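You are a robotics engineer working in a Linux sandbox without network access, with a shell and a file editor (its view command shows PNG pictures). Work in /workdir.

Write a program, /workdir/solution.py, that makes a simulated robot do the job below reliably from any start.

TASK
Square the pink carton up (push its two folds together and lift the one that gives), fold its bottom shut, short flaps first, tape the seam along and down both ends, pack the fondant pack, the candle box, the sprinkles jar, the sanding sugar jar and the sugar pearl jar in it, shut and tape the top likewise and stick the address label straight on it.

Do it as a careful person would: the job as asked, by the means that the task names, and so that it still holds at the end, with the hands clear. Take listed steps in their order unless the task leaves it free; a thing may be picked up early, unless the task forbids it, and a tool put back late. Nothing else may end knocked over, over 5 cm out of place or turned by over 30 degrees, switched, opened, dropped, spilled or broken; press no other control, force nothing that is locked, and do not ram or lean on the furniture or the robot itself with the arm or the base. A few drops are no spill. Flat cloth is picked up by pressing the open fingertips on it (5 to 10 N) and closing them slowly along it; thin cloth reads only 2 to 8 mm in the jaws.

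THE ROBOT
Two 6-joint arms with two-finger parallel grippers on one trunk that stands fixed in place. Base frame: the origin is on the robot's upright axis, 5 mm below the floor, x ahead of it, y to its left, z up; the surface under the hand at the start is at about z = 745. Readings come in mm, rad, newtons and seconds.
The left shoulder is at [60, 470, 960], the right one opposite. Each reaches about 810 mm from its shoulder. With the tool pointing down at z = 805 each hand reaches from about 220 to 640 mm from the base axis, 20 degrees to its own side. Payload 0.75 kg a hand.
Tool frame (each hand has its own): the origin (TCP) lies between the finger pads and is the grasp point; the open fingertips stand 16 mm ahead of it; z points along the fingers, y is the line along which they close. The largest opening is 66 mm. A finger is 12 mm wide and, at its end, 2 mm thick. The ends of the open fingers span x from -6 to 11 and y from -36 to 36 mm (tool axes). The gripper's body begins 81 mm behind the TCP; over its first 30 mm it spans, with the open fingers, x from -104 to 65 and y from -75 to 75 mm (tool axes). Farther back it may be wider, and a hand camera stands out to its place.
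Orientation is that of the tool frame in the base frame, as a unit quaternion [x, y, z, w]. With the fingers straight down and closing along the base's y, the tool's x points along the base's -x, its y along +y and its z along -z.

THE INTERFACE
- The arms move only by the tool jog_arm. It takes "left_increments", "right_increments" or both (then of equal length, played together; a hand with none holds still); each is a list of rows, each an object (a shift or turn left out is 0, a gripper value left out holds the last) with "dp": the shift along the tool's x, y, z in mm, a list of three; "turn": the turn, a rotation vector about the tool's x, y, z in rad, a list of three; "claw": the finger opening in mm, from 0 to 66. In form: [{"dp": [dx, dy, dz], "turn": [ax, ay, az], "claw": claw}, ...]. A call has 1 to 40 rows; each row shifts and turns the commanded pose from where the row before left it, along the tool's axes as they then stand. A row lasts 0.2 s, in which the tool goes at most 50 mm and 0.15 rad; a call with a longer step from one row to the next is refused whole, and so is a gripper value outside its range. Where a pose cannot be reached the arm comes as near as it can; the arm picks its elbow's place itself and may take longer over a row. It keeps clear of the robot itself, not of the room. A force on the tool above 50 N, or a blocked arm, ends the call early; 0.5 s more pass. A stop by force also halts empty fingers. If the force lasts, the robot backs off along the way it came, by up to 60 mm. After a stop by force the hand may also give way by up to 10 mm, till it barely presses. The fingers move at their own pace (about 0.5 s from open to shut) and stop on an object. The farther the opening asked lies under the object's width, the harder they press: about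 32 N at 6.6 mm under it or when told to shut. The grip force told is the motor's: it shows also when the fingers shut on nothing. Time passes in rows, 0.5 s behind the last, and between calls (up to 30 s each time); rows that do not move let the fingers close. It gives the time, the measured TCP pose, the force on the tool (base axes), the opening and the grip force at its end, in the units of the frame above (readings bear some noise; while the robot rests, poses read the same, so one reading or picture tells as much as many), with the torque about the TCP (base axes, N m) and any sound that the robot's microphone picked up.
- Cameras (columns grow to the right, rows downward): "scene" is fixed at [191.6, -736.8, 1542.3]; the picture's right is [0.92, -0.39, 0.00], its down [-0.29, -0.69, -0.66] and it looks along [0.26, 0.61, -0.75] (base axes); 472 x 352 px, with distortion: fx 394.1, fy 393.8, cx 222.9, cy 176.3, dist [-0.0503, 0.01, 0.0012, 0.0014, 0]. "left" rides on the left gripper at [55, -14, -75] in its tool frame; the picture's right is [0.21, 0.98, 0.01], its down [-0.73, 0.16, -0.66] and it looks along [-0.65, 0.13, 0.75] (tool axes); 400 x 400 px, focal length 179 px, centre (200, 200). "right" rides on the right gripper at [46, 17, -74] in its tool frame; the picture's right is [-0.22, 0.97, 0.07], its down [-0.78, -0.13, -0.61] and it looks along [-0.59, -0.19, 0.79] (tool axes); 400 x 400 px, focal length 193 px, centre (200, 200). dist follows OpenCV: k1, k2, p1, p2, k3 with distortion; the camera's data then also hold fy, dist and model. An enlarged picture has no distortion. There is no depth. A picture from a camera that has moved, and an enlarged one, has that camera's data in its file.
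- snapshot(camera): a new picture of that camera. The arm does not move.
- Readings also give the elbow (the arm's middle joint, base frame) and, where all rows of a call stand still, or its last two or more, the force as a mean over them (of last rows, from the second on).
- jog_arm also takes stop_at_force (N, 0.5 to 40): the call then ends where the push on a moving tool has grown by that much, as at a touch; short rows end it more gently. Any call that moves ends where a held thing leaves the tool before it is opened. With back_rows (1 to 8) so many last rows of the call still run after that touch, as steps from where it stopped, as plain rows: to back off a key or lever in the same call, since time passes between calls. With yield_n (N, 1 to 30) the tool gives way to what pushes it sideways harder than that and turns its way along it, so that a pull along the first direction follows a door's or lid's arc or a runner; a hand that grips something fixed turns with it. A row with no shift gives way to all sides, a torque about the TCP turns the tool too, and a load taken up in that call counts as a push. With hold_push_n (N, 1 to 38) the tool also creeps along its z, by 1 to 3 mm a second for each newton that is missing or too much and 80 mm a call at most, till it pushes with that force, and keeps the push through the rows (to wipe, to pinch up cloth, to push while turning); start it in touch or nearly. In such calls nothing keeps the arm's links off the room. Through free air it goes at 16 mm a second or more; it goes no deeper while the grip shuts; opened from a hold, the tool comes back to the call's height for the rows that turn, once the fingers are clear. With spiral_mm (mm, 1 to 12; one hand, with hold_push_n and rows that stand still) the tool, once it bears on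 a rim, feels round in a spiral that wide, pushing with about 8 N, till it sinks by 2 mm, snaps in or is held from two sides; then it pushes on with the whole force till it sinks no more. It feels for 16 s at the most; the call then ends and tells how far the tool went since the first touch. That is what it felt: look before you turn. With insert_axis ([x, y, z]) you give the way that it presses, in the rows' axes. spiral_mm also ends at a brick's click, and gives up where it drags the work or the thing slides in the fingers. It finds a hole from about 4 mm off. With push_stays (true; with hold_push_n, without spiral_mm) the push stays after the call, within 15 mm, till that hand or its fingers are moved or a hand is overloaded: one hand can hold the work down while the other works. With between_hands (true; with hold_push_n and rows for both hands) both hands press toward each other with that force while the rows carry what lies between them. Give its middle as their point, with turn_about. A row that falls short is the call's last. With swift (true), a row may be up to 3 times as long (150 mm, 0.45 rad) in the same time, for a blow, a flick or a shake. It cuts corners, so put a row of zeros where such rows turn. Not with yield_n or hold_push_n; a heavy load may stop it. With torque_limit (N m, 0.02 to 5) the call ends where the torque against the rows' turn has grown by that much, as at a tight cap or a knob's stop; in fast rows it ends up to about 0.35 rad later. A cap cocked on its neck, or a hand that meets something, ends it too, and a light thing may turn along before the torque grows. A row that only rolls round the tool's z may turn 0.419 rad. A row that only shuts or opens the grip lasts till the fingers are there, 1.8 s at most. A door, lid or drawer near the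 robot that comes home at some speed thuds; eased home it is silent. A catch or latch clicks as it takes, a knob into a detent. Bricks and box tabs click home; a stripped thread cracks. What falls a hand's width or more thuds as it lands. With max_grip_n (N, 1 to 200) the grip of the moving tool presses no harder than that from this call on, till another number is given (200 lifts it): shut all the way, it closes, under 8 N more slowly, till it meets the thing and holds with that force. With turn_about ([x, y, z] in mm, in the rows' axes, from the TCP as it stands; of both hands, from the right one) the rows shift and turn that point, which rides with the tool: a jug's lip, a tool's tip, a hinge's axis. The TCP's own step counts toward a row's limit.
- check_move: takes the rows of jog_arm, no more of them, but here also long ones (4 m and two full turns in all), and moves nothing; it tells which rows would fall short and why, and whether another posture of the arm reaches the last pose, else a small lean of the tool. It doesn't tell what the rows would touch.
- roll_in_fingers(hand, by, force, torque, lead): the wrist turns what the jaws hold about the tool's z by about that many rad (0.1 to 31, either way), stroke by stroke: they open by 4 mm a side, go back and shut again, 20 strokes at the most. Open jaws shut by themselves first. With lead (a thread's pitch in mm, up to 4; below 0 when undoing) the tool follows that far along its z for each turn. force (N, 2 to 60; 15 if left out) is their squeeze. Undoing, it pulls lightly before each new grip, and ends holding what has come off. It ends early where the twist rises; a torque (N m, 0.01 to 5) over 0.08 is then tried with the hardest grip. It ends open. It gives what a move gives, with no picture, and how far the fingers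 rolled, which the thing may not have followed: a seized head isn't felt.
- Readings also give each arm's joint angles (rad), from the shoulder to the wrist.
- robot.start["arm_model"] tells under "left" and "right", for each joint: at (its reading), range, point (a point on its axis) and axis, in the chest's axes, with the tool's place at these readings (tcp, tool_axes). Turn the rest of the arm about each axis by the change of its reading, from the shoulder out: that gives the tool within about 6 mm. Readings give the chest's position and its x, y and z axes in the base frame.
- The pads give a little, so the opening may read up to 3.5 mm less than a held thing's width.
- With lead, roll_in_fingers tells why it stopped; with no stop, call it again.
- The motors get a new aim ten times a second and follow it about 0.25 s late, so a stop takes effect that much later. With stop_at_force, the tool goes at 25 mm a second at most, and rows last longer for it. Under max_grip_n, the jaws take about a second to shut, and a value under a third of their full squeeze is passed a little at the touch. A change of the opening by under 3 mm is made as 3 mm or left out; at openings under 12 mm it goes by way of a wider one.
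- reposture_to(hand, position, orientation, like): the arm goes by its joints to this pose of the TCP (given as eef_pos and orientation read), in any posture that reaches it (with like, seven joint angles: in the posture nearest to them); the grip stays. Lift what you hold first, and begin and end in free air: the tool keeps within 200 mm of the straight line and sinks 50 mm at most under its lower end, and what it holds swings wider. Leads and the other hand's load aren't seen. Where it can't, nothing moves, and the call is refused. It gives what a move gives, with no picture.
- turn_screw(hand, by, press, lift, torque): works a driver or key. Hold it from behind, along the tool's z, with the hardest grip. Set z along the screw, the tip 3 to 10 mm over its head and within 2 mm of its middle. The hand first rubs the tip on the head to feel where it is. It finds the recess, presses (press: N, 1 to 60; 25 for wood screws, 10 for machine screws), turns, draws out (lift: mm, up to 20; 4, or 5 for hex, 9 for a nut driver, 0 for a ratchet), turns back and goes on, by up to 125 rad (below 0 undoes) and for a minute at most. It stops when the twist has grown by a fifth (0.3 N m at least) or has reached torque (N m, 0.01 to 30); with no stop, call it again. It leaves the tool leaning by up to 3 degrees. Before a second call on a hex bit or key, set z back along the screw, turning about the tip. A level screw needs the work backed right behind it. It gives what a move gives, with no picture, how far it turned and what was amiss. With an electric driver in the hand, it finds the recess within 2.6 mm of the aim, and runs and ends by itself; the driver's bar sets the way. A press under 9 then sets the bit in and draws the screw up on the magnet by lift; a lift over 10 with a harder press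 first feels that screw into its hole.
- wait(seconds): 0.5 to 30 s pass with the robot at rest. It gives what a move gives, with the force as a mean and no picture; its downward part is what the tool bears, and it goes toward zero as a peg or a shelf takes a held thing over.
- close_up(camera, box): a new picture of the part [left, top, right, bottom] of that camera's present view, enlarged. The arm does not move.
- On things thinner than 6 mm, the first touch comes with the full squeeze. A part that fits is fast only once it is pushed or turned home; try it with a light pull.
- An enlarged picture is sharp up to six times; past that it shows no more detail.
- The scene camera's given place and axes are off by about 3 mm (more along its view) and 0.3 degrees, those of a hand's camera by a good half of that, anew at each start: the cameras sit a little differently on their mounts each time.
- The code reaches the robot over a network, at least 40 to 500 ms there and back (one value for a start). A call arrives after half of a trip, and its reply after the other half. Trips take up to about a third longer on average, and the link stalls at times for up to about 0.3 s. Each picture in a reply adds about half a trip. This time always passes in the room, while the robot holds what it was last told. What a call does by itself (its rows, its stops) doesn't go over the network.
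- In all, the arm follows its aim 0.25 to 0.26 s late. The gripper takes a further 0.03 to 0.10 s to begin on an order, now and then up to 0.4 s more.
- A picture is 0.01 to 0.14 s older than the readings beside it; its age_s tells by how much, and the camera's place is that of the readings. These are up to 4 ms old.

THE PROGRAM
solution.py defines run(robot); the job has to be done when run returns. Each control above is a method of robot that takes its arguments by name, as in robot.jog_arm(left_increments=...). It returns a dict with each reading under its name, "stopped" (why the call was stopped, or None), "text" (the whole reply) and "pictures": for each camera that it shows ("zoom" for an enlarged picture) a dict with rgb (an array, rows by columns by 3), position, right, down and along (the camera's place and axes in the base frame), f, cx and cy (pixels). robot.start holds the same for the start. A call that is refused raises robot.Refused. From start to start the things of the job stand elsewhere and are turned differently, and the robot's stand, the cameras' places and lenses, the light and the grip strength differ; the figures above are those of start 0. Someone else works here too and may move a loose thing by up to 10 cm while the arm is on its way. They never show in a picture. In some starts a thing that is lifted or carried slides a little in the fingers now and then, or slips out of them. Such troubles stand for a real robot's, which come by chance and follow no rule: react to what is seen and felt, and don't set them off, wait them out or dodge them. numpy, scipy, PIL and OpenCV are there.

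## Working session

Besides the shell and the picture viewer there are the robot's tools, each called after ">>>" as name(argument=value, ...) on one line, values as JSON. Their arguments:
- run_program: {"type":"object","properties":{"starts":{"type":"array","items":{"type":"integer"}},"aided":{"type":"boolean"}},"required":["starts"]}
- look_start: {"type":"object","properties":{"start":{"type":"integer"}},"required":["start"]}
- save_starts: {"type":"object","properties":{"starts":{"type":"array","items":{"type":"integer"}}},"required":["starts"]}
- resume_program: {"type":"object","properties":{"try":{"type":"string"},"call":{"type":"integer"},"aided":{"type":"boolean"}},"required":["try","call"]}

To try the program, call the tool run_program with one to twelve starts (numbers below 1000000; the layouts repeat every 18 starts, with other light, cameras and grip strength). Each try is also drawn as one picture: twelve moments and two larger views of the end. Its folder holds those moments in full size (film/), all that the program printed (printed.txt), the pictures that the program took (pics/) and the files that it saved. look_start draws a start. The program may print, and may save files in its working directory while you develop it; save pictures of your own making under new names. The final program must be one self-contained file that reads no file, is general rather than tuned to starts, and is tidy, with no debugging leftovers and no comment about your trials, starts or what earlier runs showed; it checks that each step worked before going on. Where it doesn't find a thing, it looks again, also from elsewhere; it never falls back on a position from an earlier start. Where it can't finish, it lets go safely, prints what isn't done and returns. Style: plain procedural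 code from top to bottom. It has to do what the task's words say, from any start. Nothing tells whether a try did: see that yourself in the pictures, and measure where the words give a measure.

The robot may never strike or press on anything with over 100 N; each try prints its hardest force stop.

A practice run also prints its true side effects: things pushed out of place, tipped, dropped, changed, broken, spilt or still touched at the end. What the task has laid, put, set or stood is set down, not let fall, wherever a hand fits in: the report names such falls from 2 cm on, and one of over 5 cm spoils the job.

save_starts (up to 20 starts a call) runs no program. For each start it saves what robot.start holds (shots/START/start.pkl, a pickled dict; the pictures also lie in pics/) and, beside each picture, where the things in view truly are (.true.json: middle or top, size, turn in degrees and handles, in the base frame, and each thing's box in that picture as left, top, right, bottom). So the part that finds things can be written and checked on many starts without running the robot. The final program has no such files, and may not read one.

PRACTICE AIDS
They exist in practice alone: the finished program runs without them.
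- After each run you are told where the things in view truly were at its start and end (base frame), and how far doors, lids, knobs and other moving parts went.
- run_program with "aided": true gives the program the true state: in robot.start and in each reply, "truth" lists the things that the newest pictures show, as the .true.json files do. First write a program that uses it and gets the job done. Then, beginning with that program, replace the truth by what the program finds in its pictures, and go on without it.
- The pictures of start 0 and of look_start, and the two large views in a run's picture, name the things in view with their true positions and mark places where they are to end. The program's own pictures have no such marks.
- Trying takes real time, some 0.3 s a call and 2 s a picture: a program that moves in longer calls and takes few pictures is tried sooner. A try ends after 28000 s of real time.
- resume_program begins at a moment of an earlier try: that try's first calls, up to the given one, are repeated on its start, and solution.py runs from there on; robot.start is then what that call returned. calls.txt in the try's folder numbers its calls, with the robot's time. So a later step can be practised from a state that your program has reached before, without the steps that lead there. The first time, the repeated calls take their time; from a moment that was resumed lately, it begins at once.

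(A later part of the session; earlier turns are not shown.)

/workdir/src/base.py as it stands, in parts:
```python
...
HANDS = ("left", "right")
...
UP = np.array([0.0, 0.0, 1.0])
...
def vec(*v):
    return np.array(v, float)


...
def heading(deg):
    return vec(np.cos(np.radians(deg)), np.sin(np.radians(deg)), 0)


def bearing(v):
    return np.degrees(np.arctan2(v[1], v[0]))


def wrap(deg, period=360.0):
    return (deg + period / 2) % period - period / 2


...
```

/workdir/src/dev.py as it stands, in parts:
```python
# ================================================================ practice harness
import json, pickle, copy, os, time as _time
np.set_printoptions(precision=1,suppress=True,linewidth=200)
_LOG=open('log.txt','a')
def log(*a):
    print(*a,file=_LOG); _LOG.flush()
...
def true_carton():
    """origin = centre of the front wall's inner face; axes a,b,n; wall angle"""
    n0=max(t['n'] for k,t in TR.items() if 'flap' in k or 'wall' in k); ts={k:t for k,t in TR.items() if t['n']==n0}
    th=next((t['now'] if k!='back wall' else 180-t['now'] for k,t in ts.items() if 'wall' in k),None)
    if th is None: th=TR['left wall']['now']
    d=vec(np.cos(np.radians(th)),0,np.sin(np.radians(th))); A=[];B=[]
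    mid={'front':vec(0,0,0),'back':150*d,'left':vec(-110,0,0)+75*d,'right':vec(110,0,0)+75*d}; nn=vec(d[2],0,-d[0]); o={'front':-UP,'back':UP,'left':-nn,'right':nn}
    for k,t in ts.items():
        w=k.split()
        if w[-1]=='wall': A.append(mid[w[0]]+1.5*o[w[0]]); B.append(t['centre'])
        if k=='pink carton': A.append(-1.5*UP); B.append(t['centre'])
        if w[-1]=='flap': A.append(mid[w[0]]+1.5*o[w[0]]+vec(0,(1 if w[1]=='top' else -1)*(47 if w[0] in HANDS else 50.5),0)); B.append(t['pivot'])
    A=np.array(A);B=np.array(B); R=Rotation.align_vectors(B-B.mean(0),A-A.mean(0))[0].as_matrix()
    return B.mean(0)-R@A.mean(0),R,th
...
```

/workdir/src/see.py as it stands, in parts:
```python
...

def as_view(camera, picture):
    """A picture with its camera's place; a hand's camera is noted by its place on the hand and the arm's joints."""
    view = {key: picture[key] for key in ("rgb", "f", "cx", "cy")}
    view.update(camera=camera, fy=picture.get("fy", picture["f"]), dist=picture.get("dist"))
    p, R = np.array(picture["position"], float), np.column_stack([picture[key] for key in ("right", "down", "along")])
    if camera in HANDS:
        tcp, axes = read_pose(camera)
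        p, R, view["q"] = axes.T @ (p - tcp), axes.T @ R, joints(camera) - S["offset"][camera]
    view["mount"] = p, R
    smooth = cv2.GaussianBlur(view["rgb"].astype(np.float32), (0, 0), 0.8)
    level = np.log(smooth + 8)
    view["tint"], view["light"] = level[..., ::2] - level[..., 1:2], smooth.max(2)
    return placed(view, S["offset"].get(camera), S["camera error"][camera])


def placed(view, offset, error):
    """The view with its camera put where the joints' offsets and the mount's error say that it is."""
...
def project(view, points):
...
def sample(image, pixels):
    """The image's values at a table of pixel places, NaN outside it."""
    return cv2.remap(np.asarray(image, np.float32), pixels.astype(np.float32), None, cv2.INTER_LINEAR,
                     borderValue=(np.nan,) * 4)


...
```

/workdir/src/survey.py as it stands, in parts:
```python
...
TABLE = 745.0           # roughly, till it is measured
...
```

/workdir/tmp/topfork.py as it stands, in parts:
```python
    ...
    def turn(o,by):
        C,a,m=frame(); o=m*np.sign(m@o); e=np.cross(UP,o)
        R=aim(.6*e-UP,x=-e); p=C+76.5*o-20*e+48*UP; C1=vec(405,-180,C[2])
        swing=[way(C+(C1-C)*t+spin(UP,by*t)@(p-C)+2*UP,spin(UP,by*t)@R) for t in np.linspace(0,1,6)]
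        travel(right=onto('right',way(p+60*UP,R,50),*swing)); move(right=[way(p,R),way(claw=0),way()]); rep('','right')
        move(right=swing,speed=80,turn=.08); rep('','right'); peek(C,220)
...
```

```bash
cd /workdir && cat tools.py tmp/cal.py | head -220; python3 - <<'E'
import pickle
n,S,TR=pickle.load(open('/workdir/runs/070_start6/state_tour.pkl','rb'))
for k,t in TR.items(): print(k,{a:b for a,b in t.items() if a not in('name','box','n')})
E
```

```text
import pickle,json,glob
exec(open('/workdir/src/base.py').read())
np.set_printoptions(precision=1,suppress=True,linewidth=200)
def truth(st):
    d={}
    for c in ['scene','left','right']:
        for t in json.load(open(f'/workdir/shots/{st}/pics/000_{c}.true.json'))['things']: d[t['name'].replace('pink carton ','')]=t
    return d
def start(st): return pickle.load(open(f'/workdir/shots/{st}/start.pkl','rb'))
def proj(c,P):
    d=np.asarray(P,float)-c['position']; z=np.maximum(d@c['along'],1e-3); x=d@c['right']/z; y=d@c['down']/z
    if 'dist' in c:
        k1,k2,p1,p2,k3=c['dist']; r=x*x+y*y; g=1+k1*r+k2*r*r+k3*r**3
        x,y=x*g+2*p1*x*y+p2*(r+2*x*x),y*g+p1*(r+2*y*y)+2*p2*x*y
    return np.stack([c['cx']+c['f']*x,c['cy']+c.get('fy',c['f'])*y],-1)
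def rdir(run): return sorted(glob.glob(f'/workdir/runs/{run:03d}_*' if isinstance(run,int) else f'/workdir/runs/{run}'))[0]
def recs(run):
    out={}
    with open(rdir(run)+'/rec.pkl','rb') as f:
        while True:
            try: r=pickle.load(f); out[r[0]]=r
            except EOFError: return out
def pic(run,n,R=None):
    R=R or recs(run); c=dict(next(iter(R[n][3]['pics'].values())))
    c['rgb']=cv2.imread(rdir(run)+f'/p{n:04d}.png')[:,:,::-1].copy(); return c
def filepic(f):
    c={k:(np.array(v) if isinstance(v,list) else v) for k,v in json.load(open(f+'.json')).items()}; c['rgb']=cv2.imread(f+'.png')[:,:,::-1].copy(); return c
def rect(c,O,u,v,ur,vr,s=0.5,grid=20):
    U,V=np.meshgrid(np.arange(ur[0],ur[1],s),np.arange(vr[1],vr[0],-s))
    uv=proj(c,O+U[...,None]*u+V[...,None]*v).astype(np.float32)
    im=cv2.remap(c['rgb'],uv[...,0],uv[...,1],cv2.INTER_LINEAR)
    if grid:
        im[(np.abs(wrap(U,grid))<s/2+1e-6)&(np.abs(wrap(V,5*s))<s/2+1e-6)]=(0,255,0); im[(np.abs(wrap(V,grid))<s/2+1e-6)&(np.abs(wrap(U,5*s))<s/2+1e-6)]=(0,255,0)
        for x in range(int(ur[0])//grid*grid+grid,int(ur[1]),grid): cv2.putText(im,str(x),(int((x-ur[0])/s)-8,10),0,0.3,(255,255,255))
        for x in range(int(vr[0])//grid*grid+grid,int(vr[1]),grid): cv2.putText(im,str(x),(0,int((vr[1]-x)/s)+3),0,0.3,(255,255,255))
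    return im
def out(im): cv2.imwrite('/workdir/tmp/a.png',np.ascontiguousarray(im[:,:,::-1]))
def table(st): return float(np.median([t['foot_top_z'][0] for k,t in truth(st).items() if k.split()[-1] in('jar','box','pack','feeder')]))
import sys; sys.path.insert(0,'/workdir')
from tools import *
np.set_printoptions(precision=1)
def chroma(rgb):
    f=cv2.GaussianBlur(rgb.astype(np.float32),(0,0),0.7)+8; l=np.log(f)
    return np.dstack([l[...,0]-l[...,1],l[...,2]-l[...,1]]),f.mean(2)
def samp(im,uv): return cv2.remap(im,uv[...,0].astype(np.float32),uv[...,1].astype(np.float32),cv2.INTER_LINEAR,borderValue=np.nan)
res=[];ims=[]
for run in ('016_start6','016_start9','016_start24'):
    R=recs(run); TT={}
    for n in sorted(R):
        r=R[n][3]
        if 'left_eef_pos' in r: rd=r
        if R[n][1]!='snapshot': continue
        h=R[n][2]['camera']; c=pic(run,n,R)
        for t in r['truth']: TT[t['name'].replace('pink carton ','')]=t
        for m in range(n,n+26):
            if m in R and R[m][1]=='snapshot' and R[m][2]['camera']==h:
                for t in R[m][3]['truth']: TT[t['name'].replace('pink carton ','')]=t
        pv=np.array(TT['back wall']['pivot']); a=heading(bearing(pv-TT['left wall']['centre'])); b=np.cross(UP,a); T=pv[2]-8.5; C=vec(*pv[:2],T)-260*a
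        P=lambda s,t_: C+s*a+t_*b+UP*(6+5*min((s+110)/150,1))
        pts=[];nn=[]
        for s in np.linspace(-100,30,12):
            for g in(1,-1): pts.append(P(s,g*124)-2*UP); nn.append(g*b)
        for s in np.linspace(50,250,18):
            for g in(1,-1): pts.append(P(s,g*125.5)); nn.append(g*b)
        for t_ in np.r_[np.linspace(-118,-60,6),np.linspace(-42,42,8),np.linspace(60,118,6)]:
            i=3*(abs(t_)>50); pts+= [P(-110+i,t_)-1*UP,P(260-i,t_)-1*UP]; nn+=[-a,a]
        pts=np.array(pts);nn=np.array(nn)
        ch,L=chroma(c['rgb'])
        inn=np.array([P(s,t_) for s in np.linspace(-70,220,12) for t_ in np.linspace(-90,90,8)]); uv=proj(c,inn)[None]
        v=samp(ch,uv)[0]; l=samp(L,uv)[0]; ok=np.isfinite(l)&(l>90); col=np.median(v[ok],0); l0=np.median(l[ok])
        dist=np.linalg.norm(ch-col,axis=2).astype(np.float32); dist=np.minimum(dist,0.35)
        dark=cv2.dilate((L<0.45*l0).astype(np.uint8),np.ones((3,3))); dark=cv2.dilate(cv2.morphologyEx(dark,cv2.MORPH_OPEN,np.ones((9,9))),np.ones((5,5)))>0; dist[dark]=np.nan
        p=np.array(rd[h+'_eef_pos']);Rm=Rotation.from_quat(rd[h+'_orientation']).as_matrix(); q=np.delete(np.array(rd[h+'_joint angles']),2)
        def cam(x):
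            Q=rotmat(np.radians(x[3:])); d=dict(c); d['position']=p+x[:3]+Q@(c['position']-p)
            for k in('right','down','along'): d[k]=Q@c[k]
            return d
        x=np.zeros(6)
        for w in (30,20,10,5,4):
            uv=proj(cam(x),pts); tg=proj(cam(x),pts+np.cross(UP,nn))-uv; d=proj(cam(x),pts+nn)-uv; tg/=np.linalg.norm(tg,axis=1)[:,None]; d-=tg*(d*tg).sum(1)[:,None]; d/=np.linalg.norm(d,axis=1)[:,None]
            s=np.arange(-w,w+.1,.25); pr=samp(dist,uv[:,None]+s[None,:,None]*d[:,None]); g=pr[:,8:]-pr[:,:-8]; ok=np.isfinite(g).mean(1)>0.6; g=np.nan_to_num(g); k=g.argmax(1); ok&=g.max(1)>0.08
            tgt=(uv+s[k+4][:,None]*d)[ok]
            f=lambda x:np.r_[((proj(cam(x),pts[ok])-tgt)*d[ok]).sum(1),x[:3]/(3*max(1,30/w)),x[3:]/8]
            o=least_squares(f,x,loss='soft_l1' if w>8 else 'cauchy',f_scale=w/8); x=o.x
        sd=np.sqrt(np.diag(np.linalg.inv(o.jac.T@o.jac)))
        res.append((run,h,n,q,p,Rm,x,o.jac.T@o.jac,R[n][4][h]))
        if 0: print(h[0],n,ok.sum(),'q',q,'dp',x[:3],'rot tool',Rm.T@x[3:],'sd',sd[:3].max().round(1),'dq',np.degrees(np.linalg.solve(jacobian(h,q),np.r_[x[:3]/1000,np.radians(x[3:])])),np.median(abs(o.fun)).round(2))
pickle.dump(res,open('tmp/cal.pkl','wb'))

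for run in ('016_start6','016_start9','016_start24'):
  for h in HANDS:
    rs=[r for r in res if r[0]==run and r[1]==h]
    def J(r): return jacobian(h,r[3])*np.r_[[1000*np.pi/180]*3,[1]*3][:,None]
    def Jr(r): j=J(r).copy(); j[:3]=0; return j
    def Tl(r): Z=np.zeros((3,3)); return np.block([[r[5],Z],[Z,r[5]]])
    for name,M in (('none',lambda r:np.zeros((6,1))),('joints',J),('tool',Tl),('base',lambda r:np.eye(6)),('joints+base shift',lambda r:np.c_[J(r),np.eye(6)[:,:3]])):
        Ms=[M(r) for r in rs]; W=[np.linalg.cholesky(np.linalg.inv(np.linalg.inv(r[7])*0.2+np.diag([1,1,1,.1,.1,.1]))).T for r in rs]
        f=lambda x:np.concatenate([w@(m@x-r[6]) for w,m,r in zip(W,Ms,rs)])
        o=least_squares(f,np.zeros(Ms[0].shape[1]),loss='soft_l1'); e=np.array([m@o.x-r[6] for m,r in zip(Ms,rs)])
        print(run,h,name,o.x,'cost',round(o.cost),'med',np.median(abs(e),0))
    if run=='016_start9': 
        for r in rs: print('   ',r[3],r[6])
pink carton {'centre': [432.0, -75.0, 740.0], 'size': [220.0, 101.0, 4.0], 'yaw': -91.0, 'tilt': 0, 'foot_top_z': [738.0, 742.0]}
fondant pack {'centre': [306.0, 216.0, 754.0], 'size': [75.0, 45.0, 31.0], 'yaw': 5.0, 'tilt': 0, 'foot_top_z': [738.0, 769.0]}
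inside {'top': [387.0, -74.0, 817.0], 'size': [208.0, 138.0], 'yaw': -91.0}
candle box {'centre': [445.0, 245.0, 751.0], 'size': [82.0, 43.0, 25.0], 'yaw': 86.0, 'tilt': 0, 'foot_top_z': [738.0, 764.0]}
sprinkles jar {'centre': [333.0, 128.0, 772.0], 'size': [44.0, 44.0, 67.0], 'yaw': -109.0, 'tilt': 0, 'foot_top_z': [738.0, 805.0]}
sanding sugar jar {'centre': [458.0, 92.0, 772.0], 'size': [44.0, 44.0, 67.0], 'yaw': 113.0, 'tilt': 0, 'foot_top_z': [738.0, 805.0]}
sugar pearl jar {'centre': [368.0, 320.0, 772.0], 'size': [44.0, 44.0, 67.0], 'yaw': 46.0, 'tilt': 0, 'foot_top_z': [738.0, 805.0]}
address label {'centre': [582.0, 206.0, 813.0], 'size': [76.0, 114.0, 0.0], 'yaw': -80.0, 'tilt': 0, 'foot_top_z': [813.0, 814.0]}
left bottom flap {'centre': [348.0, -38.0, 747.0], 'handles': [[317.0, -61.0, 747.0]], 'moves': 'turns', 'axis': [-0.03, -1.0, 0.03], 'pivot': [386.0, -39.0, 747.0], 'now': 0.0, 'shut_open': [90.0, 0.0]}
front bottom flap {'centre': [343.0, -73.0, 740.0], 'handles': [[314.0, -37.0, 740.0]], 'moves': 'turns', 'axis': [0.03, 1.0, 0.0], 'pivot': [381.0, -74.0, 740.0], 'now': 0.0, 'shut_open': [90.0, 0.0]}
back bottom flap {'centre': [339.0, -223.0, 749.0], 'handles': [[309.0, -258.0, 749.0]], 'moves': 'turns', 'axis': [-0.03, -1.0, 0.0], 'pivot': [377.0, -224.0, 749.0], 'now': 0.0, 'shut_open': [90.0, 0.0]}
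left wall {'centre': [433.0, -40.0, 747.0], 'moves': 'turns', 'axis': [-1.0, 0.03, 0.0], 'pivot': [431.0, -115.0, 747.0], 'now': 2.0, 'shut_open': [90.0, 0.0]}
back wall {'centre': [428.0, -225.0, 749.0], 'moves': 'turns', 'axis': [-1.0, 0.03, 0.0], 'pivot': [425.0, -335.0, 747.0], 'now': 178.0, 'shut_open': [90.0, 0.0]}
left top flap {'centre': [518.0, -42.0, 747.0], 'handles': [[547.0, -43.0, 747.0]], 'moves': 'turns', 'axis': [0.03, 1.0, -0.03], 'pivot': [479.0, -42.0, 747.0], 'now': 0.0, 'shut_open': [90.0, 0.0]}
front top flap {'centre': [521.0, -78.0, 740.0], 'handles': [[550.0, -78.0, 740.0]], 'moves': 'turns', 'axis': [-0.03, -1.0, 0.0], 'pivot': [482.0, -77.0, 740.0], 'now': 0.0, 'shut_open': [90.0, 0.0]}
label feeder {'centre': [608.0, 210.0, 776.0], 'size': [120.0, 118.0, 75.0], 'yaw': -80.0, 'tilt': 0, 'foot_top_z': [738.0, 813.0]}
back top flap {'centre': [517.0, -228.0, 749.0], 'handles': [[547.0, -228.0, 749.0]], 'moves': 'turns', 'axis': [0.03, 1.0, 0.0], 'pivot': [479.0, -227.0, 749.0], 'now': 0.0, 'shut_open': [90.0, 0.0]}
blue tape gun {'centre': [593.0, -430.0, 767.0], 'size': [307.0, 125.0, 58.0], 'yaw': 30.0, 'tilt': 0, 'foot_top_z': [738.0, 796.0], 'handles': [[520.0, -491.0, 767.0]]}
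right bottom flap {'centre': [342.0, -258.0, 743.0], 'handles': [[313.0, -234.0, 742.0]], 'moves': 'turns', 'axis': [0.03, 1.0, -0.03], 'pivot': [380.0, -259.0, 743.0], 'now': -0.0, 'shut_open': [90.0, 0.0]}
right wall {'centre': [427.0, -261.0, 743.0], 'moves': 'turns', 'axis': [-1.0, 0.03, 0.0], 'pivot': [429.0, -185.0, 742.0], 'now': 2.0, 'shut_open': [90.0, 0.0]}
right top flap {'centre': [512.0, -263.0, 743.0], 'handles': [[542.0, -263.0, 743.0]], 'moves': 'turns', 'axis': [-0.03, -1.0, 0.03], 'pivot': [474.0, -262.0, 743.0], 'now': -0.0, 'shut_open': [90.0, 0.0]}
```

```bash
cd /workdir && cat > vt.py <<'E'
# offline vision tests
import pickle,glob,sys,time
for _p in ('base','see','survey'): exec(open(f'/workdir/src/{_p}.py').read())
np.set_printoptions(precision=1,suppress=True,linewidth=200)
def load(st):
    d=glob.glob(f'/workdir/runs/07[01]_start{st}')[0]
    vs=pickle.load(open(d+'/views.pkl','rb')); n,s,TR=pickle.load(open(d+'/state_tour.pkl','rb'))
    S.clear(); S.update(s); return vs,TR
def flat_truth(TR):
    pv=np.array(TR['back wall']['pivot']); a=heading(bearing(pv-TR['left wall']['centre']))
    T=np.median([t['foot_top_z'][0] for k,t in TR.items() if k.split()[-1] in('jar','box','pack','feeder')])
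    return vec(*TR['pink carton']['centre'][:2],T),bearing(a)
def out(ims,cols=4,scale=1):
    h=max(i.shape[0] for i in ims); w=max(i.shape[1] for i in ims); rows=(len(ims)+cols-1)//cols
    M=np.zeros((rows*h,cols*w,3),np.uint8)
    for k,i in enumerate(ims): M[k//cols*h:k//cols*h+i.shape[0],k%cols*w:k%cols*w+i.shape[1]]=np.nan_to_num(i if i.ndim==3 else i[...,None]).clip(0,255)
    cv2.imwrite('/workdir/tmp/a.png',cv2.resize(M,None,fx=scale,fy=scale,interpolation=cv2.INTER_AREA if scale<1 else cv2.INTER_CUBIC)[:,:,::-1])
E
python3 - <<'E'
exec(open('/workdir/vt.py').read())
out([load(s)[0][-1]['rgb'][40:,60:] for s in range(18)],5,0.9)
E
```

```text
(no output)
```

View /workdir/tmp/a.png

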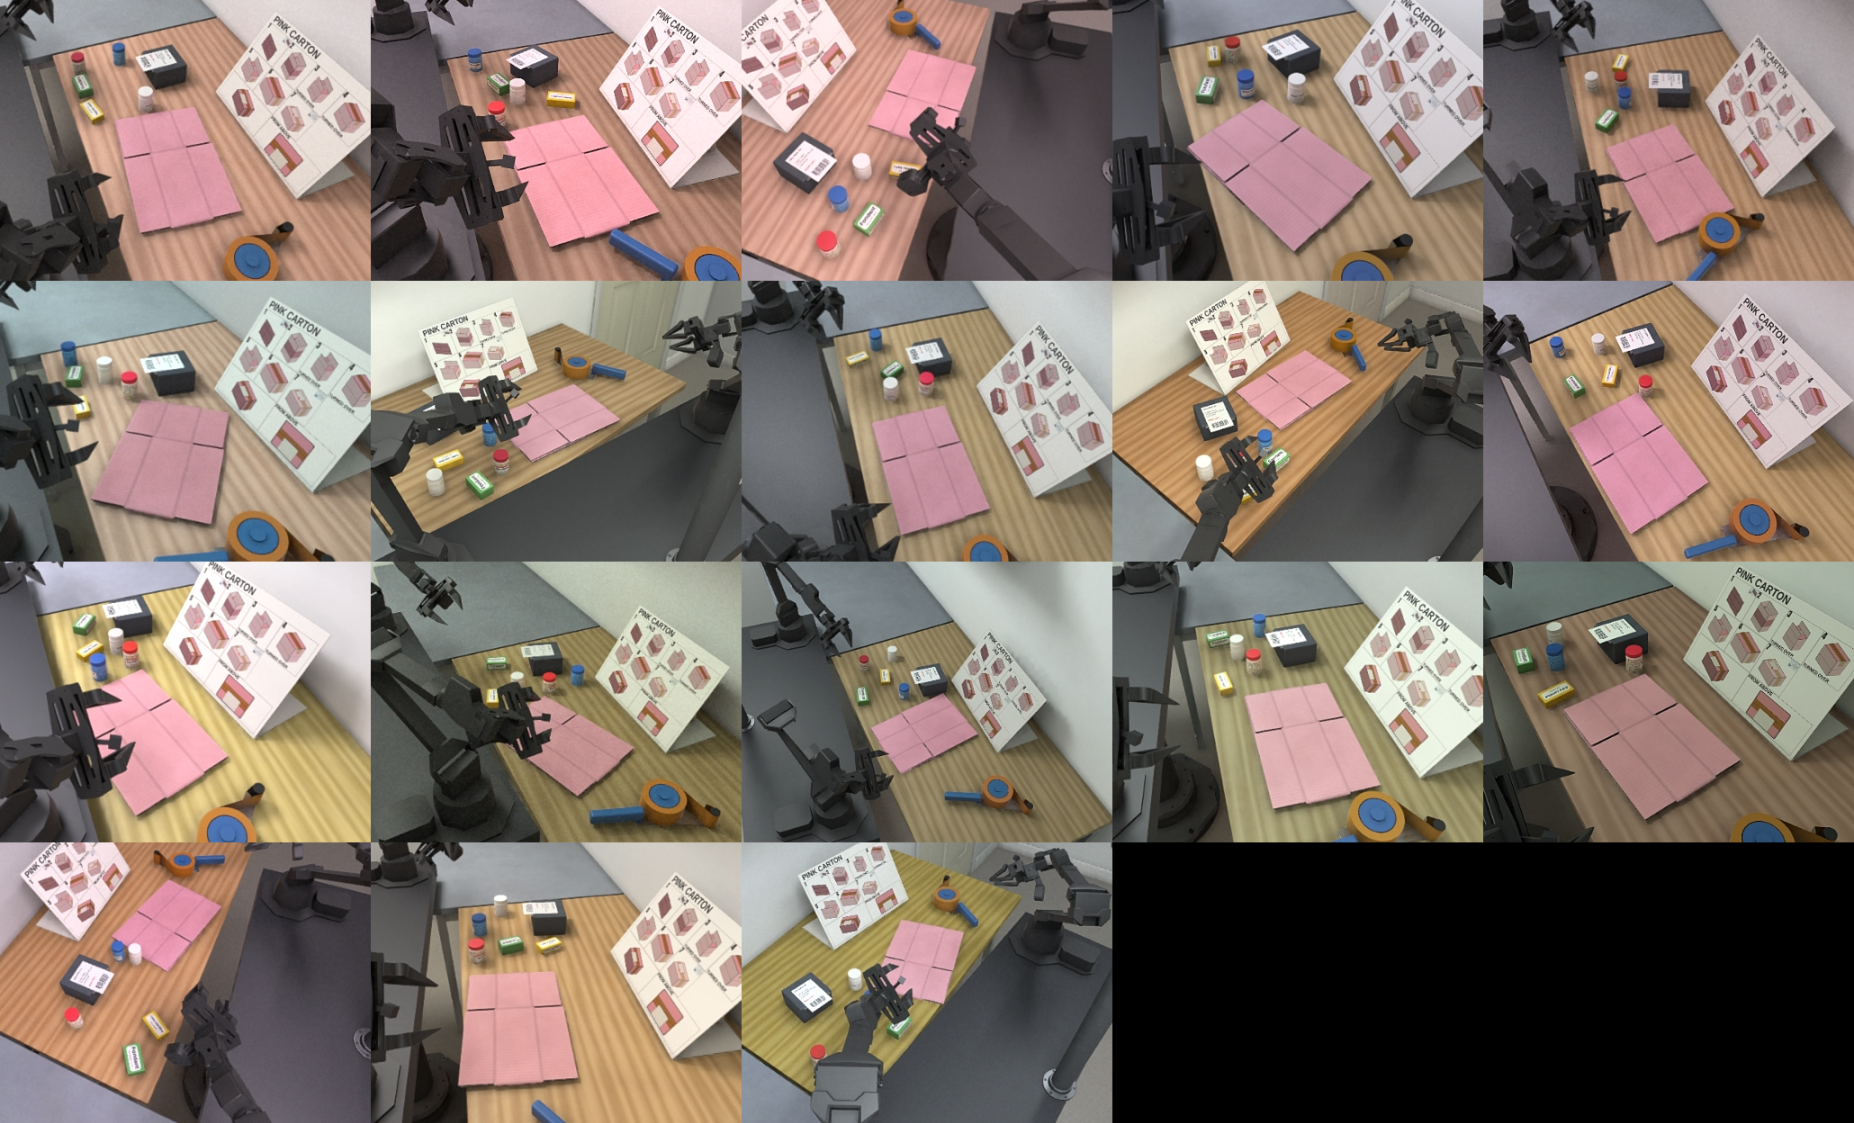

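```bash
cd /workdir && cat >> vt.py <<'E'
def prep(vs):
    for v in vs:
        smooth = cv2.GaussianBlur(v["rgb"].astype(np.float32), (0, 0), 0.8); level = np.log(smooth + 8)
        v["tint"], v["light"] = level[..., ::2] - level[..., 1:2], smooth.max(2)
    return vs
E
python3 - <<'E'
exec(open('/workdir/vt.py').read())
np.set_printoptions(precision=2)
for st in range(18):
    vs,TR=load(st); prep(vs); C,yaw=flat_truth(TR); a=heading(yaw); b=np.cross(UP,a)
    inn=np.array([[C+s*a+t*b+10*UP for s in np.linspace(-60,210,12)] for t in np.linspace(-80,80,8)])
    ring=np.array([[C+s*a+t*b for s in np.linspace(-60,210,12)] for t in (-170,170)])
    s=f"{st:2d} {vs[-1]['eye'].astype(int)}"
    for cam in ('scene','left','right'):
        for P in (inn,ring):
            t=np.concatenate([sample(v['tint'],project(v,P)).reshape(-1,2) for v in vs if v['camera']==cam]); l=np.concatenate([sample(v['light'],project(v,P)).ravel() for v in vs if v['camera']==cam])
            ok=l>80; m=np.median(t[ok],0)
            if cam!='right': s+=f" {(100*m).astype(int)}±{(148*np.median(abs(t[ok]-m),0)).round().astype(int)} {np.median(l[ok]):.0f}"
        s+=' |'
    print(s)
E
```

```text
 0 [ 191 -736 1542] [34  7]±[1 0] 220 [ 23 -14]±[3 1] 211 | [26  2]±[4 0] 253 [ 20 -24]±[3 1] 246 | |
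 1 [ 159 -817 1387] [40  6]±[2 1] 253 [ 27 -14]±[2 2] 183 | [35  8]±[1 0] 214 [ 23 -10]±[2 1] 154 | |
 2 [ 216  550 1591] [38  8]±[0 0] 243 [ 29 -10]±[3 1] 184 | [30 15]±[1 1] 194 [20 -4]±[3 2] 165 | |
 3 [ 281 -783 1466] [28  9]±[0 1] 195 [ 15 -19]±[1 3] 167 | [26 -2]±[1 0] 213 [ 14 -33]±[2 4] 187 | |
 4 [ 170 -942 1805] [35  6]±[1 0] 201 [ 23 -22]±[2 4] 171 | [32 13]±[1 1] 200 [ 22 -13]±[1 1] 172 | |Traceback (most recent call last):
  File "<stdin>", line 4, in <module>
  File "<string>", line 12, in flat_truth
KeyError: 'pink carton'
```

```bash
cd /workdir && python3 - <<'E'
s=open('vt.py').read()
s=s.replace("S.clear(); S.update(s); return vs,TR","""import json
    for c in ('scene','left','right'):
        for t in json.load(open(f'/workdir/shots/{st}/pics/000_{c}.true.json'))['things']: TR.setdefault(t['name'].replace('pink carton ',''),t)
    S.clear(); S.update(s); return vs,TR""")
s=s.replace("""pv=np.array(TR['back wall']['pivot']); a=heading(bearing(pv-TR['left wall']['centre']))""","""A=[];B=[]
    for k,t in TR.items():
        w=k.split(); mid={'front':0,'back':150,'left':-35,'right':185}
        if w[-1]=='wall': A.append(mid[w[0]]); B.append(complex(*t['centre'][:2]))
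        if w[-1]=='flap': A.append(mid[w[0]]+1j*(1 if w[1]=='top' else -1)*(47 if w[0] in HANDS else 50.5)); B.append(complex(*t['pivot'][:2]))
    A=np.array(A);B=np.array(B); r=np.sum((B-B.mean())*np.conj(A-A.mean())); r/=abs(r); c=B.mean()-r*A.mean()""").replace("return vec(*TR['pink carton']['centre'][:2],T),bearing(a)","return vec(c.real,c.imag,T),np.degrees(np.angle(r))")
open('vt.py','w').write(s)
E
python3 - <<'E'
exec(open('/workdir/vt.py').read())
np.set_printoptions(precision=2)
for st in range(5,18):
    vs,TR=load(st); prep(vs); C,yaw=flat_truth(TR); a=heading(yaw); b=np.cross(UP,a)
    inn=np.array([[C+s*a+t*b+10*UP for s in np.linspace(-60,210,12)] for t in np.linspace(-80,80,8)])
    ring=np.array([[C+s*a+t*b for s in np.linspace(-60,210,12)] for t in (-170,170)])
    s=f"{st:2d} {vs[-1]['eye'].astype(int)}"
    for cam in ('scene','left','right'):
        for P in (inn,ring):
            t=np.concatenate([sample(v['tint'],project(v,P)).reshape(-1,2) for v in vs if v['camera']==cam]); l=np.concatenate([sample(v['light'],project(v,P)).ravel() for v in vs if v['camera']==cam])
            ok=l>80; m=np.median(t[ok],0)
            s+=f" {100*m[0]:.0f},{100*m[1]:.0f} {np.median(l[ok]):.0f}"
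        s+=' |'
    print(s)
E
```

```text
 5 [ 178 -916 1409] 28,5 196 12,-14 193 | 36,6 212 25,-10 212 | 28,2 216 14,-16 214 |
 6 [-413  572 1631] 26,5 217 16,-32 168 | 34,17 217 22,-23 166 | 31,7 252 22,-31 208 |
 7 [ 230 -621 1624] 30,9 199 12,-23 177 | 36,13 216 20,-20 187 | 34,2 228 17,-30 197 |
 8 [-152  537 1776] 33,3 225 26,-37 188 | 27,10 230 25,-20 199 | 25,9 226 19,-25 197 |
 9 [ 259 -473 1631] 38,14 219 22,-31 185 | 23,3 254 15,-18 208 | 29,12 242 15,-13 192 |
10 [ 188 -778 1452] 32,6 252 11,-40 224 | 27,3 208 10,-37 195 | 24,1 191 7,-38 177 |
11 [  -86 -1061  1593] 29,-0 196 11,-39 139 | 33,10 214 17,-24 154 | 29,8 177 11,-25 128 |
12 [   81 -1102  2124] 30,8 195 10,-29 139 | 34,5 214 16,-27 160 | 32,2 237 12,-35 177 |
13 [ 359 -864 1458] 23,1 221 5,-29 163 | 29,-2 254 19,-37 191 | 35,10 201 17,-21 144 |
14 [ 230 -740 1444] 27,-2 166 16,-21 129 | 39,3 210 31,-16 163 | 27,6 210 19,-10 171 |
15 [ 250  432 1629] 42,15 229 32,-29 195 | 38,7 231 30,-32 199 | 33,12 215 25,-26 190 |
16 [ 339 -860 1403] 31,-1 226 21,-34 194 | 27,5 208 19,-26 180 | 27,5 211 19,-32 187 |
17 [-180  667 1826] 28,7 222 10,-52 164 | 31,8 200 12,-59 150 | 37,10 240 21,-50 181 |
```

```bash
cd /workdir && python3 - <<'E'
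s=open('src/see.py').read()
s=s.replace('''    smooth = cv2.GaussianBlur(view["rgb"].astype(np.float32), (0, 0), 0.8)
    level = np.log(smooth + 8)
    view["tint"], view["light"] = level[..., ::2] - level[..., 1:2], smooth.max(2)
    return placed(view,''','''    return placed(with_tints(view),''')
s=s.replace('''def as_view(''','''def with_tints(view):
    """Add each pixel's brightness and its tint: red and blue against green, which shade hardly changes."""
    smooth = cv2.GaussianBlur(view["rgb"].astype(np.float32), (0, 0), 0.7)
    level = np.log(smooth + 4)
    return dict(view, smooth=smooth, tint=level[..., ::2] - level[..., 1:2], light=smooth.max(2))


def as_view(''')
s+='''

def likeness(view, tint, spread):
    """For each pixel, how like its tint is to the one given: from 0 to 1."""
    return np.exp(-0.5 * (((view["tint"] - tint) / spread) ** 2).sum(2)).astype(np.float32)


def swollen(mask, pixels):
    return cv2.dilate(mask.astype(np.uint8), np.ones((2 * pixels + 1,) * 2, np.uint8)) > 0


def blackish(view):
    """Where the picture shows broad, nearly black things such as the robot itself."""
    return swollen(~swollen(view["light"] > 88, 2), 4)


def pink(view):
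    return np.where(blackish(view), np.nan, likeness(view, S["pink"][view["camera"]], (0.12, 0.08)))


# ---------------------------------------------------------------- fitting shapes to pictures

def rims(faces):
    """Points along the edges of four-cornered faces."""
    t = np.linspace(0.06, 0.94, 8)[:, None]
    return faces[:, :, None] * (1 - t) + np.roll(faces, -1, 1)[:, :, None] * t


def covered(view, faces):
    """The pixels that the faces cover."""
    mask = np.zeros(view["light"].shape, np.uint8)
    for ring in project(view, np.concatenate([faces[:, :, None], rims(faces)], 2)):
        cv2.fillPoly(mask, [np.round(ring.reshape(-1, 2) * 8).astype(np.int32)], 1, shift=3)
    return mask


def outline(view, faces, shown, reach):
    """Seek the faces' outline in the map `shown`, up to `reach` pixels from where it is expected.

    Gives which of the points along the edges were found, where, and the outline's normals there."""
    pixels = project(view, rims(faces))
    along = np.gradient(pixels, axis=2)
    normal = along[..., ::-1] * (1, -1) / np.maximum(np.linalg.norm(along, axis=-1, keepdims=True), 1e-6)
    inward = project(view, 0.95 * rims(faces) + 0.05 * faces.mean(1)[:, None, None]) - pixels
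    normal = (normal * np.where((normal * inward).sum(-1, keepdims=True) > 0, -1, 1)).reshape(-1, 1, 2)
    pixels = pixels.reshape(-1, 1, 2)
    free = sample(covered(view, faces), pixels + normal * vec(2.5, 4)[:, None]).sum(1) < 0.3
    side = int(4 + reach * 0.6)
    steps = 0.5 * np.arange(-2 * reach - side, 2 * reach + side + 1)
    profile = sample(shown, pixels + normal * steps[:, None])
    means = np.lib.stride_tricks.sliding_window_view(profile, side, 1).mean(2)
    drop = np.nan_to_num(means[:, :-side - 1] - means[:, side + 1:])
    best = (drop * (1 - 0.3 * np.abs(steps[side:-side]) / reach)).argmax(1)
    found = np.flatnonzero(free & (drop[np.arange(len(best)), best] > 0.5))
    if not len(found):
        return found, np.zeros((0, 2)), np.zeros((0, 2))
    at, normal = pixels[found] + normal[found] * steps[side + best[found], None, None], normal[found]
    return found, at[:, 0], normal[:, 0]


def fit(scene, x, spread, maps, reaches):
    """Adjust the numbers x till the outlines of scene(x), a list of views and faces, lie on those in the maps.

    `spread` tells how far each number may be off at first. Gives the numbers, how far they may still be off, and for
    each view how many points agree."""
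    first, spread = np.array(x, float), np.array(spread, float)
    change = np.zeros(len(first))
    for reach in reaches:
        edges = [outline(view, faces, shown, reach) for (view, faces), shown in zip(scene(first + spread * change), maps)]

        def misses(trial):
            return [((project(view, rims(faces).reshape(-1, 3)[found]) - at) * normal).sum(1)
                    for (view, faces), (found, at, normal) in zip(scene(first + spread * trial), edges)]

        miss, step = np.concatenate(misses(change)), np.zeros(len(first))
        J = np.column_stack([(np.concatenate(misses(change + nudge)) - miss) / 1e-3 for nudge in 1e-3 * np.eye(len(first))])
        for scale in reach * vec(1, 0.5, 0.3, 0.25, 0.25):
            weight = 1 / (scale ** 2 + (miss + J @ step) ** 2) / 3
            certainty = J.T @ (weight[:, None] * J) + np.eye(len(first))
            step = -np.linalg.solve(certainty, J.T @ (weight * miss) + change)
        change += step
    S["edges"] = edges, misses(change)
    return (first + spread * change, spread * np.sqrt(np.diag(np.linalg.inv(certainty))),
            np.array([(np.abs(miss) < 1.5).sum() for miss in misses(change)]))
'''
open('src/see.py','w').write(s)
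s=open('src/survey.py').read()
s+='''

def plan_grid(height, step=4.0):
    """Points on a level plane over the part of the table that the hands reach."""
    x, y = np.meshgrid(np.arange(120, 820, step), np.arange(-850, 520, step), indexing="ij")
    return np.dstack([x, y, np.full_like(x, height)])


def flat_faces(x, y, yaw, table):
    """The upper layer of the flat carton, whose middle is at x, y."""
    a, b = heading(yaw), heading(yaw + 90)
    parts = [(-185, -35, -47, 47, 5, 11), (-35, 185, -50, 50, 11, 10)]
    parts += [part for s in (1, -1) for part in ((-182, -35, 47 * s, 123.5 * s, 5, 10), (-35, 182, 50 * s, 125.5 * s, 11, 11))]
    return np.array([[vec(x, y, table + h) + s * a + t * b for s, t, h in ((s0, t0, h0), (s1, t0, h1), (s1, t1, h1), (s0, t1, h0))]
                     for s0, s1, t0, t1, h0, h1 in parts])


def spot_flat_carton(view):
    """The middle and the turn of the pink oblong on the table, give or take a half turn."""
    grid = plan_grid(TABLE + 8)
    pixels = project(view, grid)
    tint = sample(view["tint"], pixels)
    tint = tint[(np.abs(tint[..., 0] - 0.35) < 0.2) & (sample(view["light"], pixels) > 100)]
    S["pink"] = {"scene": np.median(tint[np.argsort(tint @ (0.5, 1))[-2500:]], 0)}
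    score, best = np.nan_to_num(sample(pink(view), pixels) - 0.5), []
    x, y = np.meshgrid(*[4.0 * np.arange(-57, 58)] * 2, indexing="ij")
    for yaw in range(-180, 0, 3):
        a = heading(yaw)
        oblong = (np.abs(x * a[0] + y * a[1]) < 185) & (np.abs(y * a[0] - x * a[1]) < 125)
        total = cv2.filter2D(score, -1, oblong.astype(np.float32) / oblong.sum(), borderType=cv2.BORDER_CONSTANT)
        best.append((total.max(), *grid.reshape(-1, 3)[total.argmax(), :2], yaw))
    return max(best)


def calibrate(views):
    """Find the flat carton, the table's height, and how far the joints and the cameras are off their readings."""
    score, x, y, yaw = spot_flat_carton(views[-1])
    inner = vec(x, y, TABLE) + 0.5 * (rims(flat_faces(x, y, yaw, TABLE)).reshape(1, -1, 3) - (x, y, TABLE))
    for hand in HANDS:
        S["pink"][hand] = np.nanmedian(np.hstack([sample(np.where(view["light"][..., None] > 100, view["tint"], np.nan), project(view, inner))
                                                  for view in views if view["camera"] == hand])[0], 0)
    cameras, maps = HANDS + ("scene",), [pink(view) for view in views]

    def errors(numbers):
        return dict(zip(HANDS, numbers[4:16].reshape(2, 6))), dict(zip(cameras, numbers[16:].reshape(3, 6)))

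    def scene(numbers):
        (offset, error), faces = errors(numbers), flat_faces(*numbers[:4])
        return [(placed(view, offset.get(view["camera"]), error[view["camera"]]), faces) for view in views]

    spread = np.r_[15, 15, 4, 10, np.tile(np.radians([1.5, 1.5, 1.5, 3, 3, 4]), 2), np.repeat([1.8, 0.003, 1.8, 0.003, 3, 0.005], 3)]
    numbers, doubt, agree = fit(scene, np.r_[x, y, yaw, TABLE, np.zeros(30)], spread, maps, (30, 20, 12, 8, 5, 3))
    slit = np.array([[s * heading(numbers[2]) + t * heading(numbers[2] + 90) for s in np.arange(25, 46)] for t in (-110, -90, -70, 70, 90, 110)])
    depth = []
    for s in (1, -1):
        lines = np.vstack([sample(np.where(blackish(view), np.nan, view["light"]), project(view, vec(*numbers[:2], numbers[3] + 10) + s * slit)) for view, _ in scene(numbers)])
        depth.append(np.nanmean(np.median(lines, 1) - lines.min(1)))
    numbers[2] += 180 * (depth[1] > depth[0])
    numbers, doubt, agree = fit(scene, numbers, spread, maps, (4, 3, 2))
    S["offset"], S["camera error"] = errors(numbers)
    S["table"] = numbers[3]
    S["dbg"] = score, depth, doubt, agree
    return [view for view, _ in scene(numbers)], numbers[:3]
'''
open('src/survey.py','w').write(s)
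E
cat > tmp/c1.py <<'E'
exec(open('/workdir/vt.py').read())
for st in map(int,sys.argv[1:]):
    vs,TR=load(st); vs=[with_tints(v) for v in vs]; C,yaw=flat_truth(TR); t=time.time()
    vs,(x,y,w)=calibrate(vs); sc,dp,db,ag=S['dbg']; m=np.concatenate(S['edges'][1])
    print(st,f"{time.time()-t:.0f}s sc{sc:.2f} slit{np.array(dp).astype(int)}",vec(x,y,S['table'])-C-75*heading(yaw),f"{wrap(w-yaw):.1f}",*[np.degrees(S['offset'][h]) for h in HANDS],ag.min(),ag.sum(),f"{1.48*np.median(abs(m)):.2f}")
E
export OMP_NUM_THREADS=1; python3 tmp/c1.py 0 1 2 3 4 5 6 7 8 > tmp/o1 & python3 tmp/c1.py 9 10 11 12 13 14 15 16 17 > tmp/o2; wait; cat tmp/o1 tmp/o2
```

```text
0 1s sc0.48 slit[ 1 69] [-14.6   1.8  -4.7] 179.5 [ 0.7  0.6 -0.1  0.7 -0.6  1.3] [ 1.3  0.3  0.  -2.6  3.6  3.7] 0 1250 0.20
1 1s sc0.43 slit[ 2 90] [-10.   16.4  -3. ] -178.6 [-0.4  1.1  0.1 -0.8  3.5 -3. ] [ 3.6 -0.1  0.4 -2.8 -0.7 -2. ] 0 1217 0.51
2 1s sc0.41 slit[ 2 75] [ 0.8 10.1 -0. ] -179.5 [-1.3 -0.   0.5  3.6 -0.7 -3.6] [ 2.  -0.6  0.3 -1.3 -1.4  5.3] 0 1061 0.52
3 1s sc0.45 slit[ 1 53] [-0.4  7.4 -7.7] -179.5 [ 0.5  1.7 -1.3 -2.5  2.  -2.2] [ 1.5 -0.2  1.3 -0.6 -3.1  2.5] 6 1342 0.07
4 1s sc0.45 slit[ 1 65] [ 2.8 13.9 -5.6] -179.0 [-1.4  0.7  0.3  1.9  0.6 -1. ] [ 1.3  0.4 -0.7  1.8 -1.1  0.6] 0 1251 0.12
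5 1s sc0.46 slit[ 1 57] [-9.6 12.1  0.1] -178.7 [-0.8  0.2  0.3  1.7  1.  -3.9] [ 1.2 -0.  -0.4  1.1  1.8  0.5] 0 1206 0.16
6 1s sc0.40 slit[ 1 69] [-5.6  7.5 -5.9] -179.6 [-0.8  0.8  0.1  2.1  0.8 -3.2] [-0.   1.1 -1.2  2.2  2.5  6. ] 1 1286 0.62
7 1s sc0.46 slit[ 2 50] [-0.5 10.  -3.5] -179.3 [ 1.2  1.2 -0.5 -3.6 -0.7 -2.2] [ 2.1 -0.   0.  -2.  -1.2  0.1] 0 1296 0.10
8 1s sc0.47 slit[ 1 66] [ 0.8  8.5 -8.9] -178.9 [-0.7  0.8  0.1  2.1 -2.5  0.7] [ 1.7  0.6 -0.  -1.3 -1.3  2.1] 0 1354 0.22
9 1s sc0.45 slit[ 1 71] [-6.4  6.2 -7.9] -179.9 [ 0.5  1.1  0.2 -1.4  0.3  0.1] [-0.   1.  -0.6  1.6  1.8 -1.4] 7 1233 0.19
10 1s sc0.35 slit[ 1 68] [-3.7  8.8 -1.5] -179.8 [ 0.9  0.8 -0.3 -3.1  0.8  3.7] [ 0.7 -0.4 -0.6  1.4  2.2  0.2] 0 1008 0.15
11 1s sc0.31 slit[ 1 52] [ 0.5  7.1 -6.9] -180.0 [-0.1  1.3 -0.9  0.5  0.1  1.5] [ 0.2  0.   0.5  2.5 -1.4  4.2] 0 1185 0.13
12 1s sc0.46 slit[60  1] [ 7.1  4.4 -6.4] 180.0 [ 0.5  1.2 -0.2 -0.6 -3.3 -1.1] [ 0.6 -0.1  1.   0.8 -3.9 -0.4] 0 1221 0.08
13 1s sc0.46 slit[ 1 54] [ 2.8 17.8 -7.1] -178.6 [-0.6  1.2 -0.5 -0.7  0.9 -1.2] [ 1.5  0.1  0.1  2.1 -2.6  5. ] 1 1261 0.19
14 1s sc0.45 slit[ 1 74] [-2.7 11.4 -2.9] -179.2 [-0.8  0.9 -0.3  1.1  1.3  1.3] [ 0.1 -0.3  0.3  4.6 -1.5 -1.3] 2 1245 0.59
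15 1s sc0.43 slit[ 2 73] [-4.9  7.5 -5.6] -179.6 [ 1.2  1.4 -0.5 -1.7 -2.1  1. ] [ 1.4  0.5 -0.2 -1.2  0.3  1.8] 0 1173 0.45
16 1s sc0.48 slit[ 1 58] [ 2.9 18.2 -8.1] -178.0 [-1.7  1.5  0.   1.1  2.8 -0.5] [ 1.9  0.6  0.1  1.8 -4.  -2.6] 0 1293 0.17
17 1s sc0.41 slit[ 1 77] [-7.   8.4 -4.9] -179.2 [ 0.4  1.3 -0.2 -3.   2.7  1.2] [ 1.   0.8 -0.6  1.1  1.7  0.1] 0 1282 0.14
```

```bash
cd /workdir && python3 - <<'E'
s=open('src/see.py').read()
s=s.replace("(1 - 0.3 * np.abs(steps[side:-side]) / reach)","(1 - 0.3 * (steps[side:-side] / reach) ** 2)")
s=s.replace("""    return found, at[:, 0], normal[:, 0]
""","""    for _ in range(2):
        colours = np.nan_to_num(sample(view["smooth"], at + normal * np.linspace(-3, 3, 13)[:, None])) + 1
        inside, outside = colours[:, :2].mean(1), colours[:, -2:].mean(1)
        own = inside - outside * ((inside * outside).sum(1) / (outside * outside).sum(1))[:, None]
        share = np.einsum("nkc,nc->nk", colours[:, 2:-2], own) / ((own * own).sum(1, keepdims=True) + 1)
        at = at + normal * 0.5 * (np.clip(share, 0, 1) - 0.5).sum(1)[:, None, None]
    return found, at[:, 0], normal[:, 0]
""")
s=s.replace("def fit(scene, x, spread, maps, reaches):","def fit(scene, x, spread, maps, reaches):")
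open('src/see.py','w').write(s)
s=open('src/survey.py').read()
s=s.replace("np.arange(25, 46)","np.arange(-48, -21)")
open('src/survey.py','w').write(s)
E
cat > tmp/both.sh <<'E'
export OMP_NUM_THREADS=1; python3 -W ignore $1 0 1 2 3 4 5 6 7 8 > /workdir/tmp/o1 2>&1 & python3 -W ignore $1 9 10 11 12 13 14 15 16 17 > /workdir/tmp/o2 2>&1; wait; cat /workdir/tmp/o1 /workdir/tmp/o2
E
python3 tmp/c1.py 0 1 3 6 9 16
cat >> vt.py <<'E'
def drawn(v,faces,edge=None,k=3,crop=None):
    im=cv2.resize(v['rgb'],None,fx=k,fy=k,interpolation=cv2.INTER_CUBIC); P=lambda p:((p+.5)*k-.5).round().astype(np.int32)
    for ring in project(v,faces): cv2.polylines(im,[P(ring)],True,(0,255,0),1)
    if edge is not None:
        for p in P(edge[1]): cv2.circle(im,tuple(map(int,p)),2,(0,0,255),-1)
    if crop:
        c=P(project(v,faces.reshape(-1,3).mean(0))); im=cv2.getRectSubPix(im,(crop,crop),(float(np.clip(c[0],crop/2,im.shape[1]-crop/2)),float(np.clip(c[1],crop/2,im.shape[0]-crop/2))))
    return im
E
python3 - <<'E'
exec(open('/workdir/vt.py').read())
vs,TR=load(16); vs=[with_tints(v) for v in vs]; C,yaw=flat_truth(TR)
vs,n=calibrate(vs); F=flat_faces(*n,S['table'])
print(S['dbg'], S['camera error'])
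out([drawn(vs[i],F,S['edges'][0][i],2) for i in (4,6,12,15,19,25)],3,.75)
E
```

```text
0 1s sc0.48 slit[79  1] [-13.4  -7.    3.5] -0.8 [ 0.9 -0.2 -0.1  0.9 -0.7  1.7] [ 0.2 -0.5  0.5 -2.7  3.8  2.7] 6 1344 0.44
1 1s sc0.43 slit[100   2] [-4.7  7.6  2.2] 1.2 [-0.5  0.3  0.2 -0.6  3.3 -3. ] [ 2.3 -0.4  0.5 -2.9 -0.5 -3.4] 1 1341 0.50
3 1s sc0.45 slit[61  1] [-0.4  3.4 -0.4] 0.6 [ 0.6  0.8 -1.  -2.4  1.8 -2.2] [ 0.9 -0.4  1.1 -0.7 -2.8  1.6] 11 1427 0.41
6 1s sc0.40 slit[76  2] [-5.7  1.   3.2] -0.0 [-0.5 -0.3  0.2  2.3  0.7 -3. ] [-0.6 -0.4 -0.2  2.4  2.7  5.9] 1 1373 0.48
9 1s sc0.45 slit[78  1] [-7.4  0.1  1.2] -0.1 [ 0.8 -0.1  0.5 -1.3  0.2  0.4] [-0.5 -0.4  0.2  1.8  2.1 -2.1] 7 1357 0.33
16 1s sc0.48 slit[66  1] [3.8 9.2 0.9] 1.4 [-1.5  0.3  0.3  1.3  2.7 -0.4] [ 0.7 -0.5  0.8  1.9 -3.8 -3.3] 0 1431 0.42
(np.float32(0.4762284), [np.float32(66.007996), np.float32(1.6848366)], array([0.3, 0.4, 0.1, 0.5, 0. , 0. , 0. , 0. , 0. , 0. , 0. , 0. , 0. , 0. , 0. , 0. , 0.4, 0.6, 0.4, 0. , 0. , 0. , 0.4, 0.4, 0.4, 0. , 0. , 0. , 2.3, 1.1, 2.2, 0. , 0. , 0. ]), array([71, 69, 14, 17, 71, 66, 56,  0, 50, 24, 75, 74, 42, 72, 44, 75, 35, 64, 26, 79, 75, 53, 64, 79, 67, 69])) {'left': array([ 3.8, -1.6, -2.3, -0. , -0. ,  0. ]), 'right': array([-2.4,  1. ,  3.2,  0. , -0. , -0. ]), 'scene': array([ 6.3, 15.3, -3.8, -0. , -0. ,  0. ])}
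```

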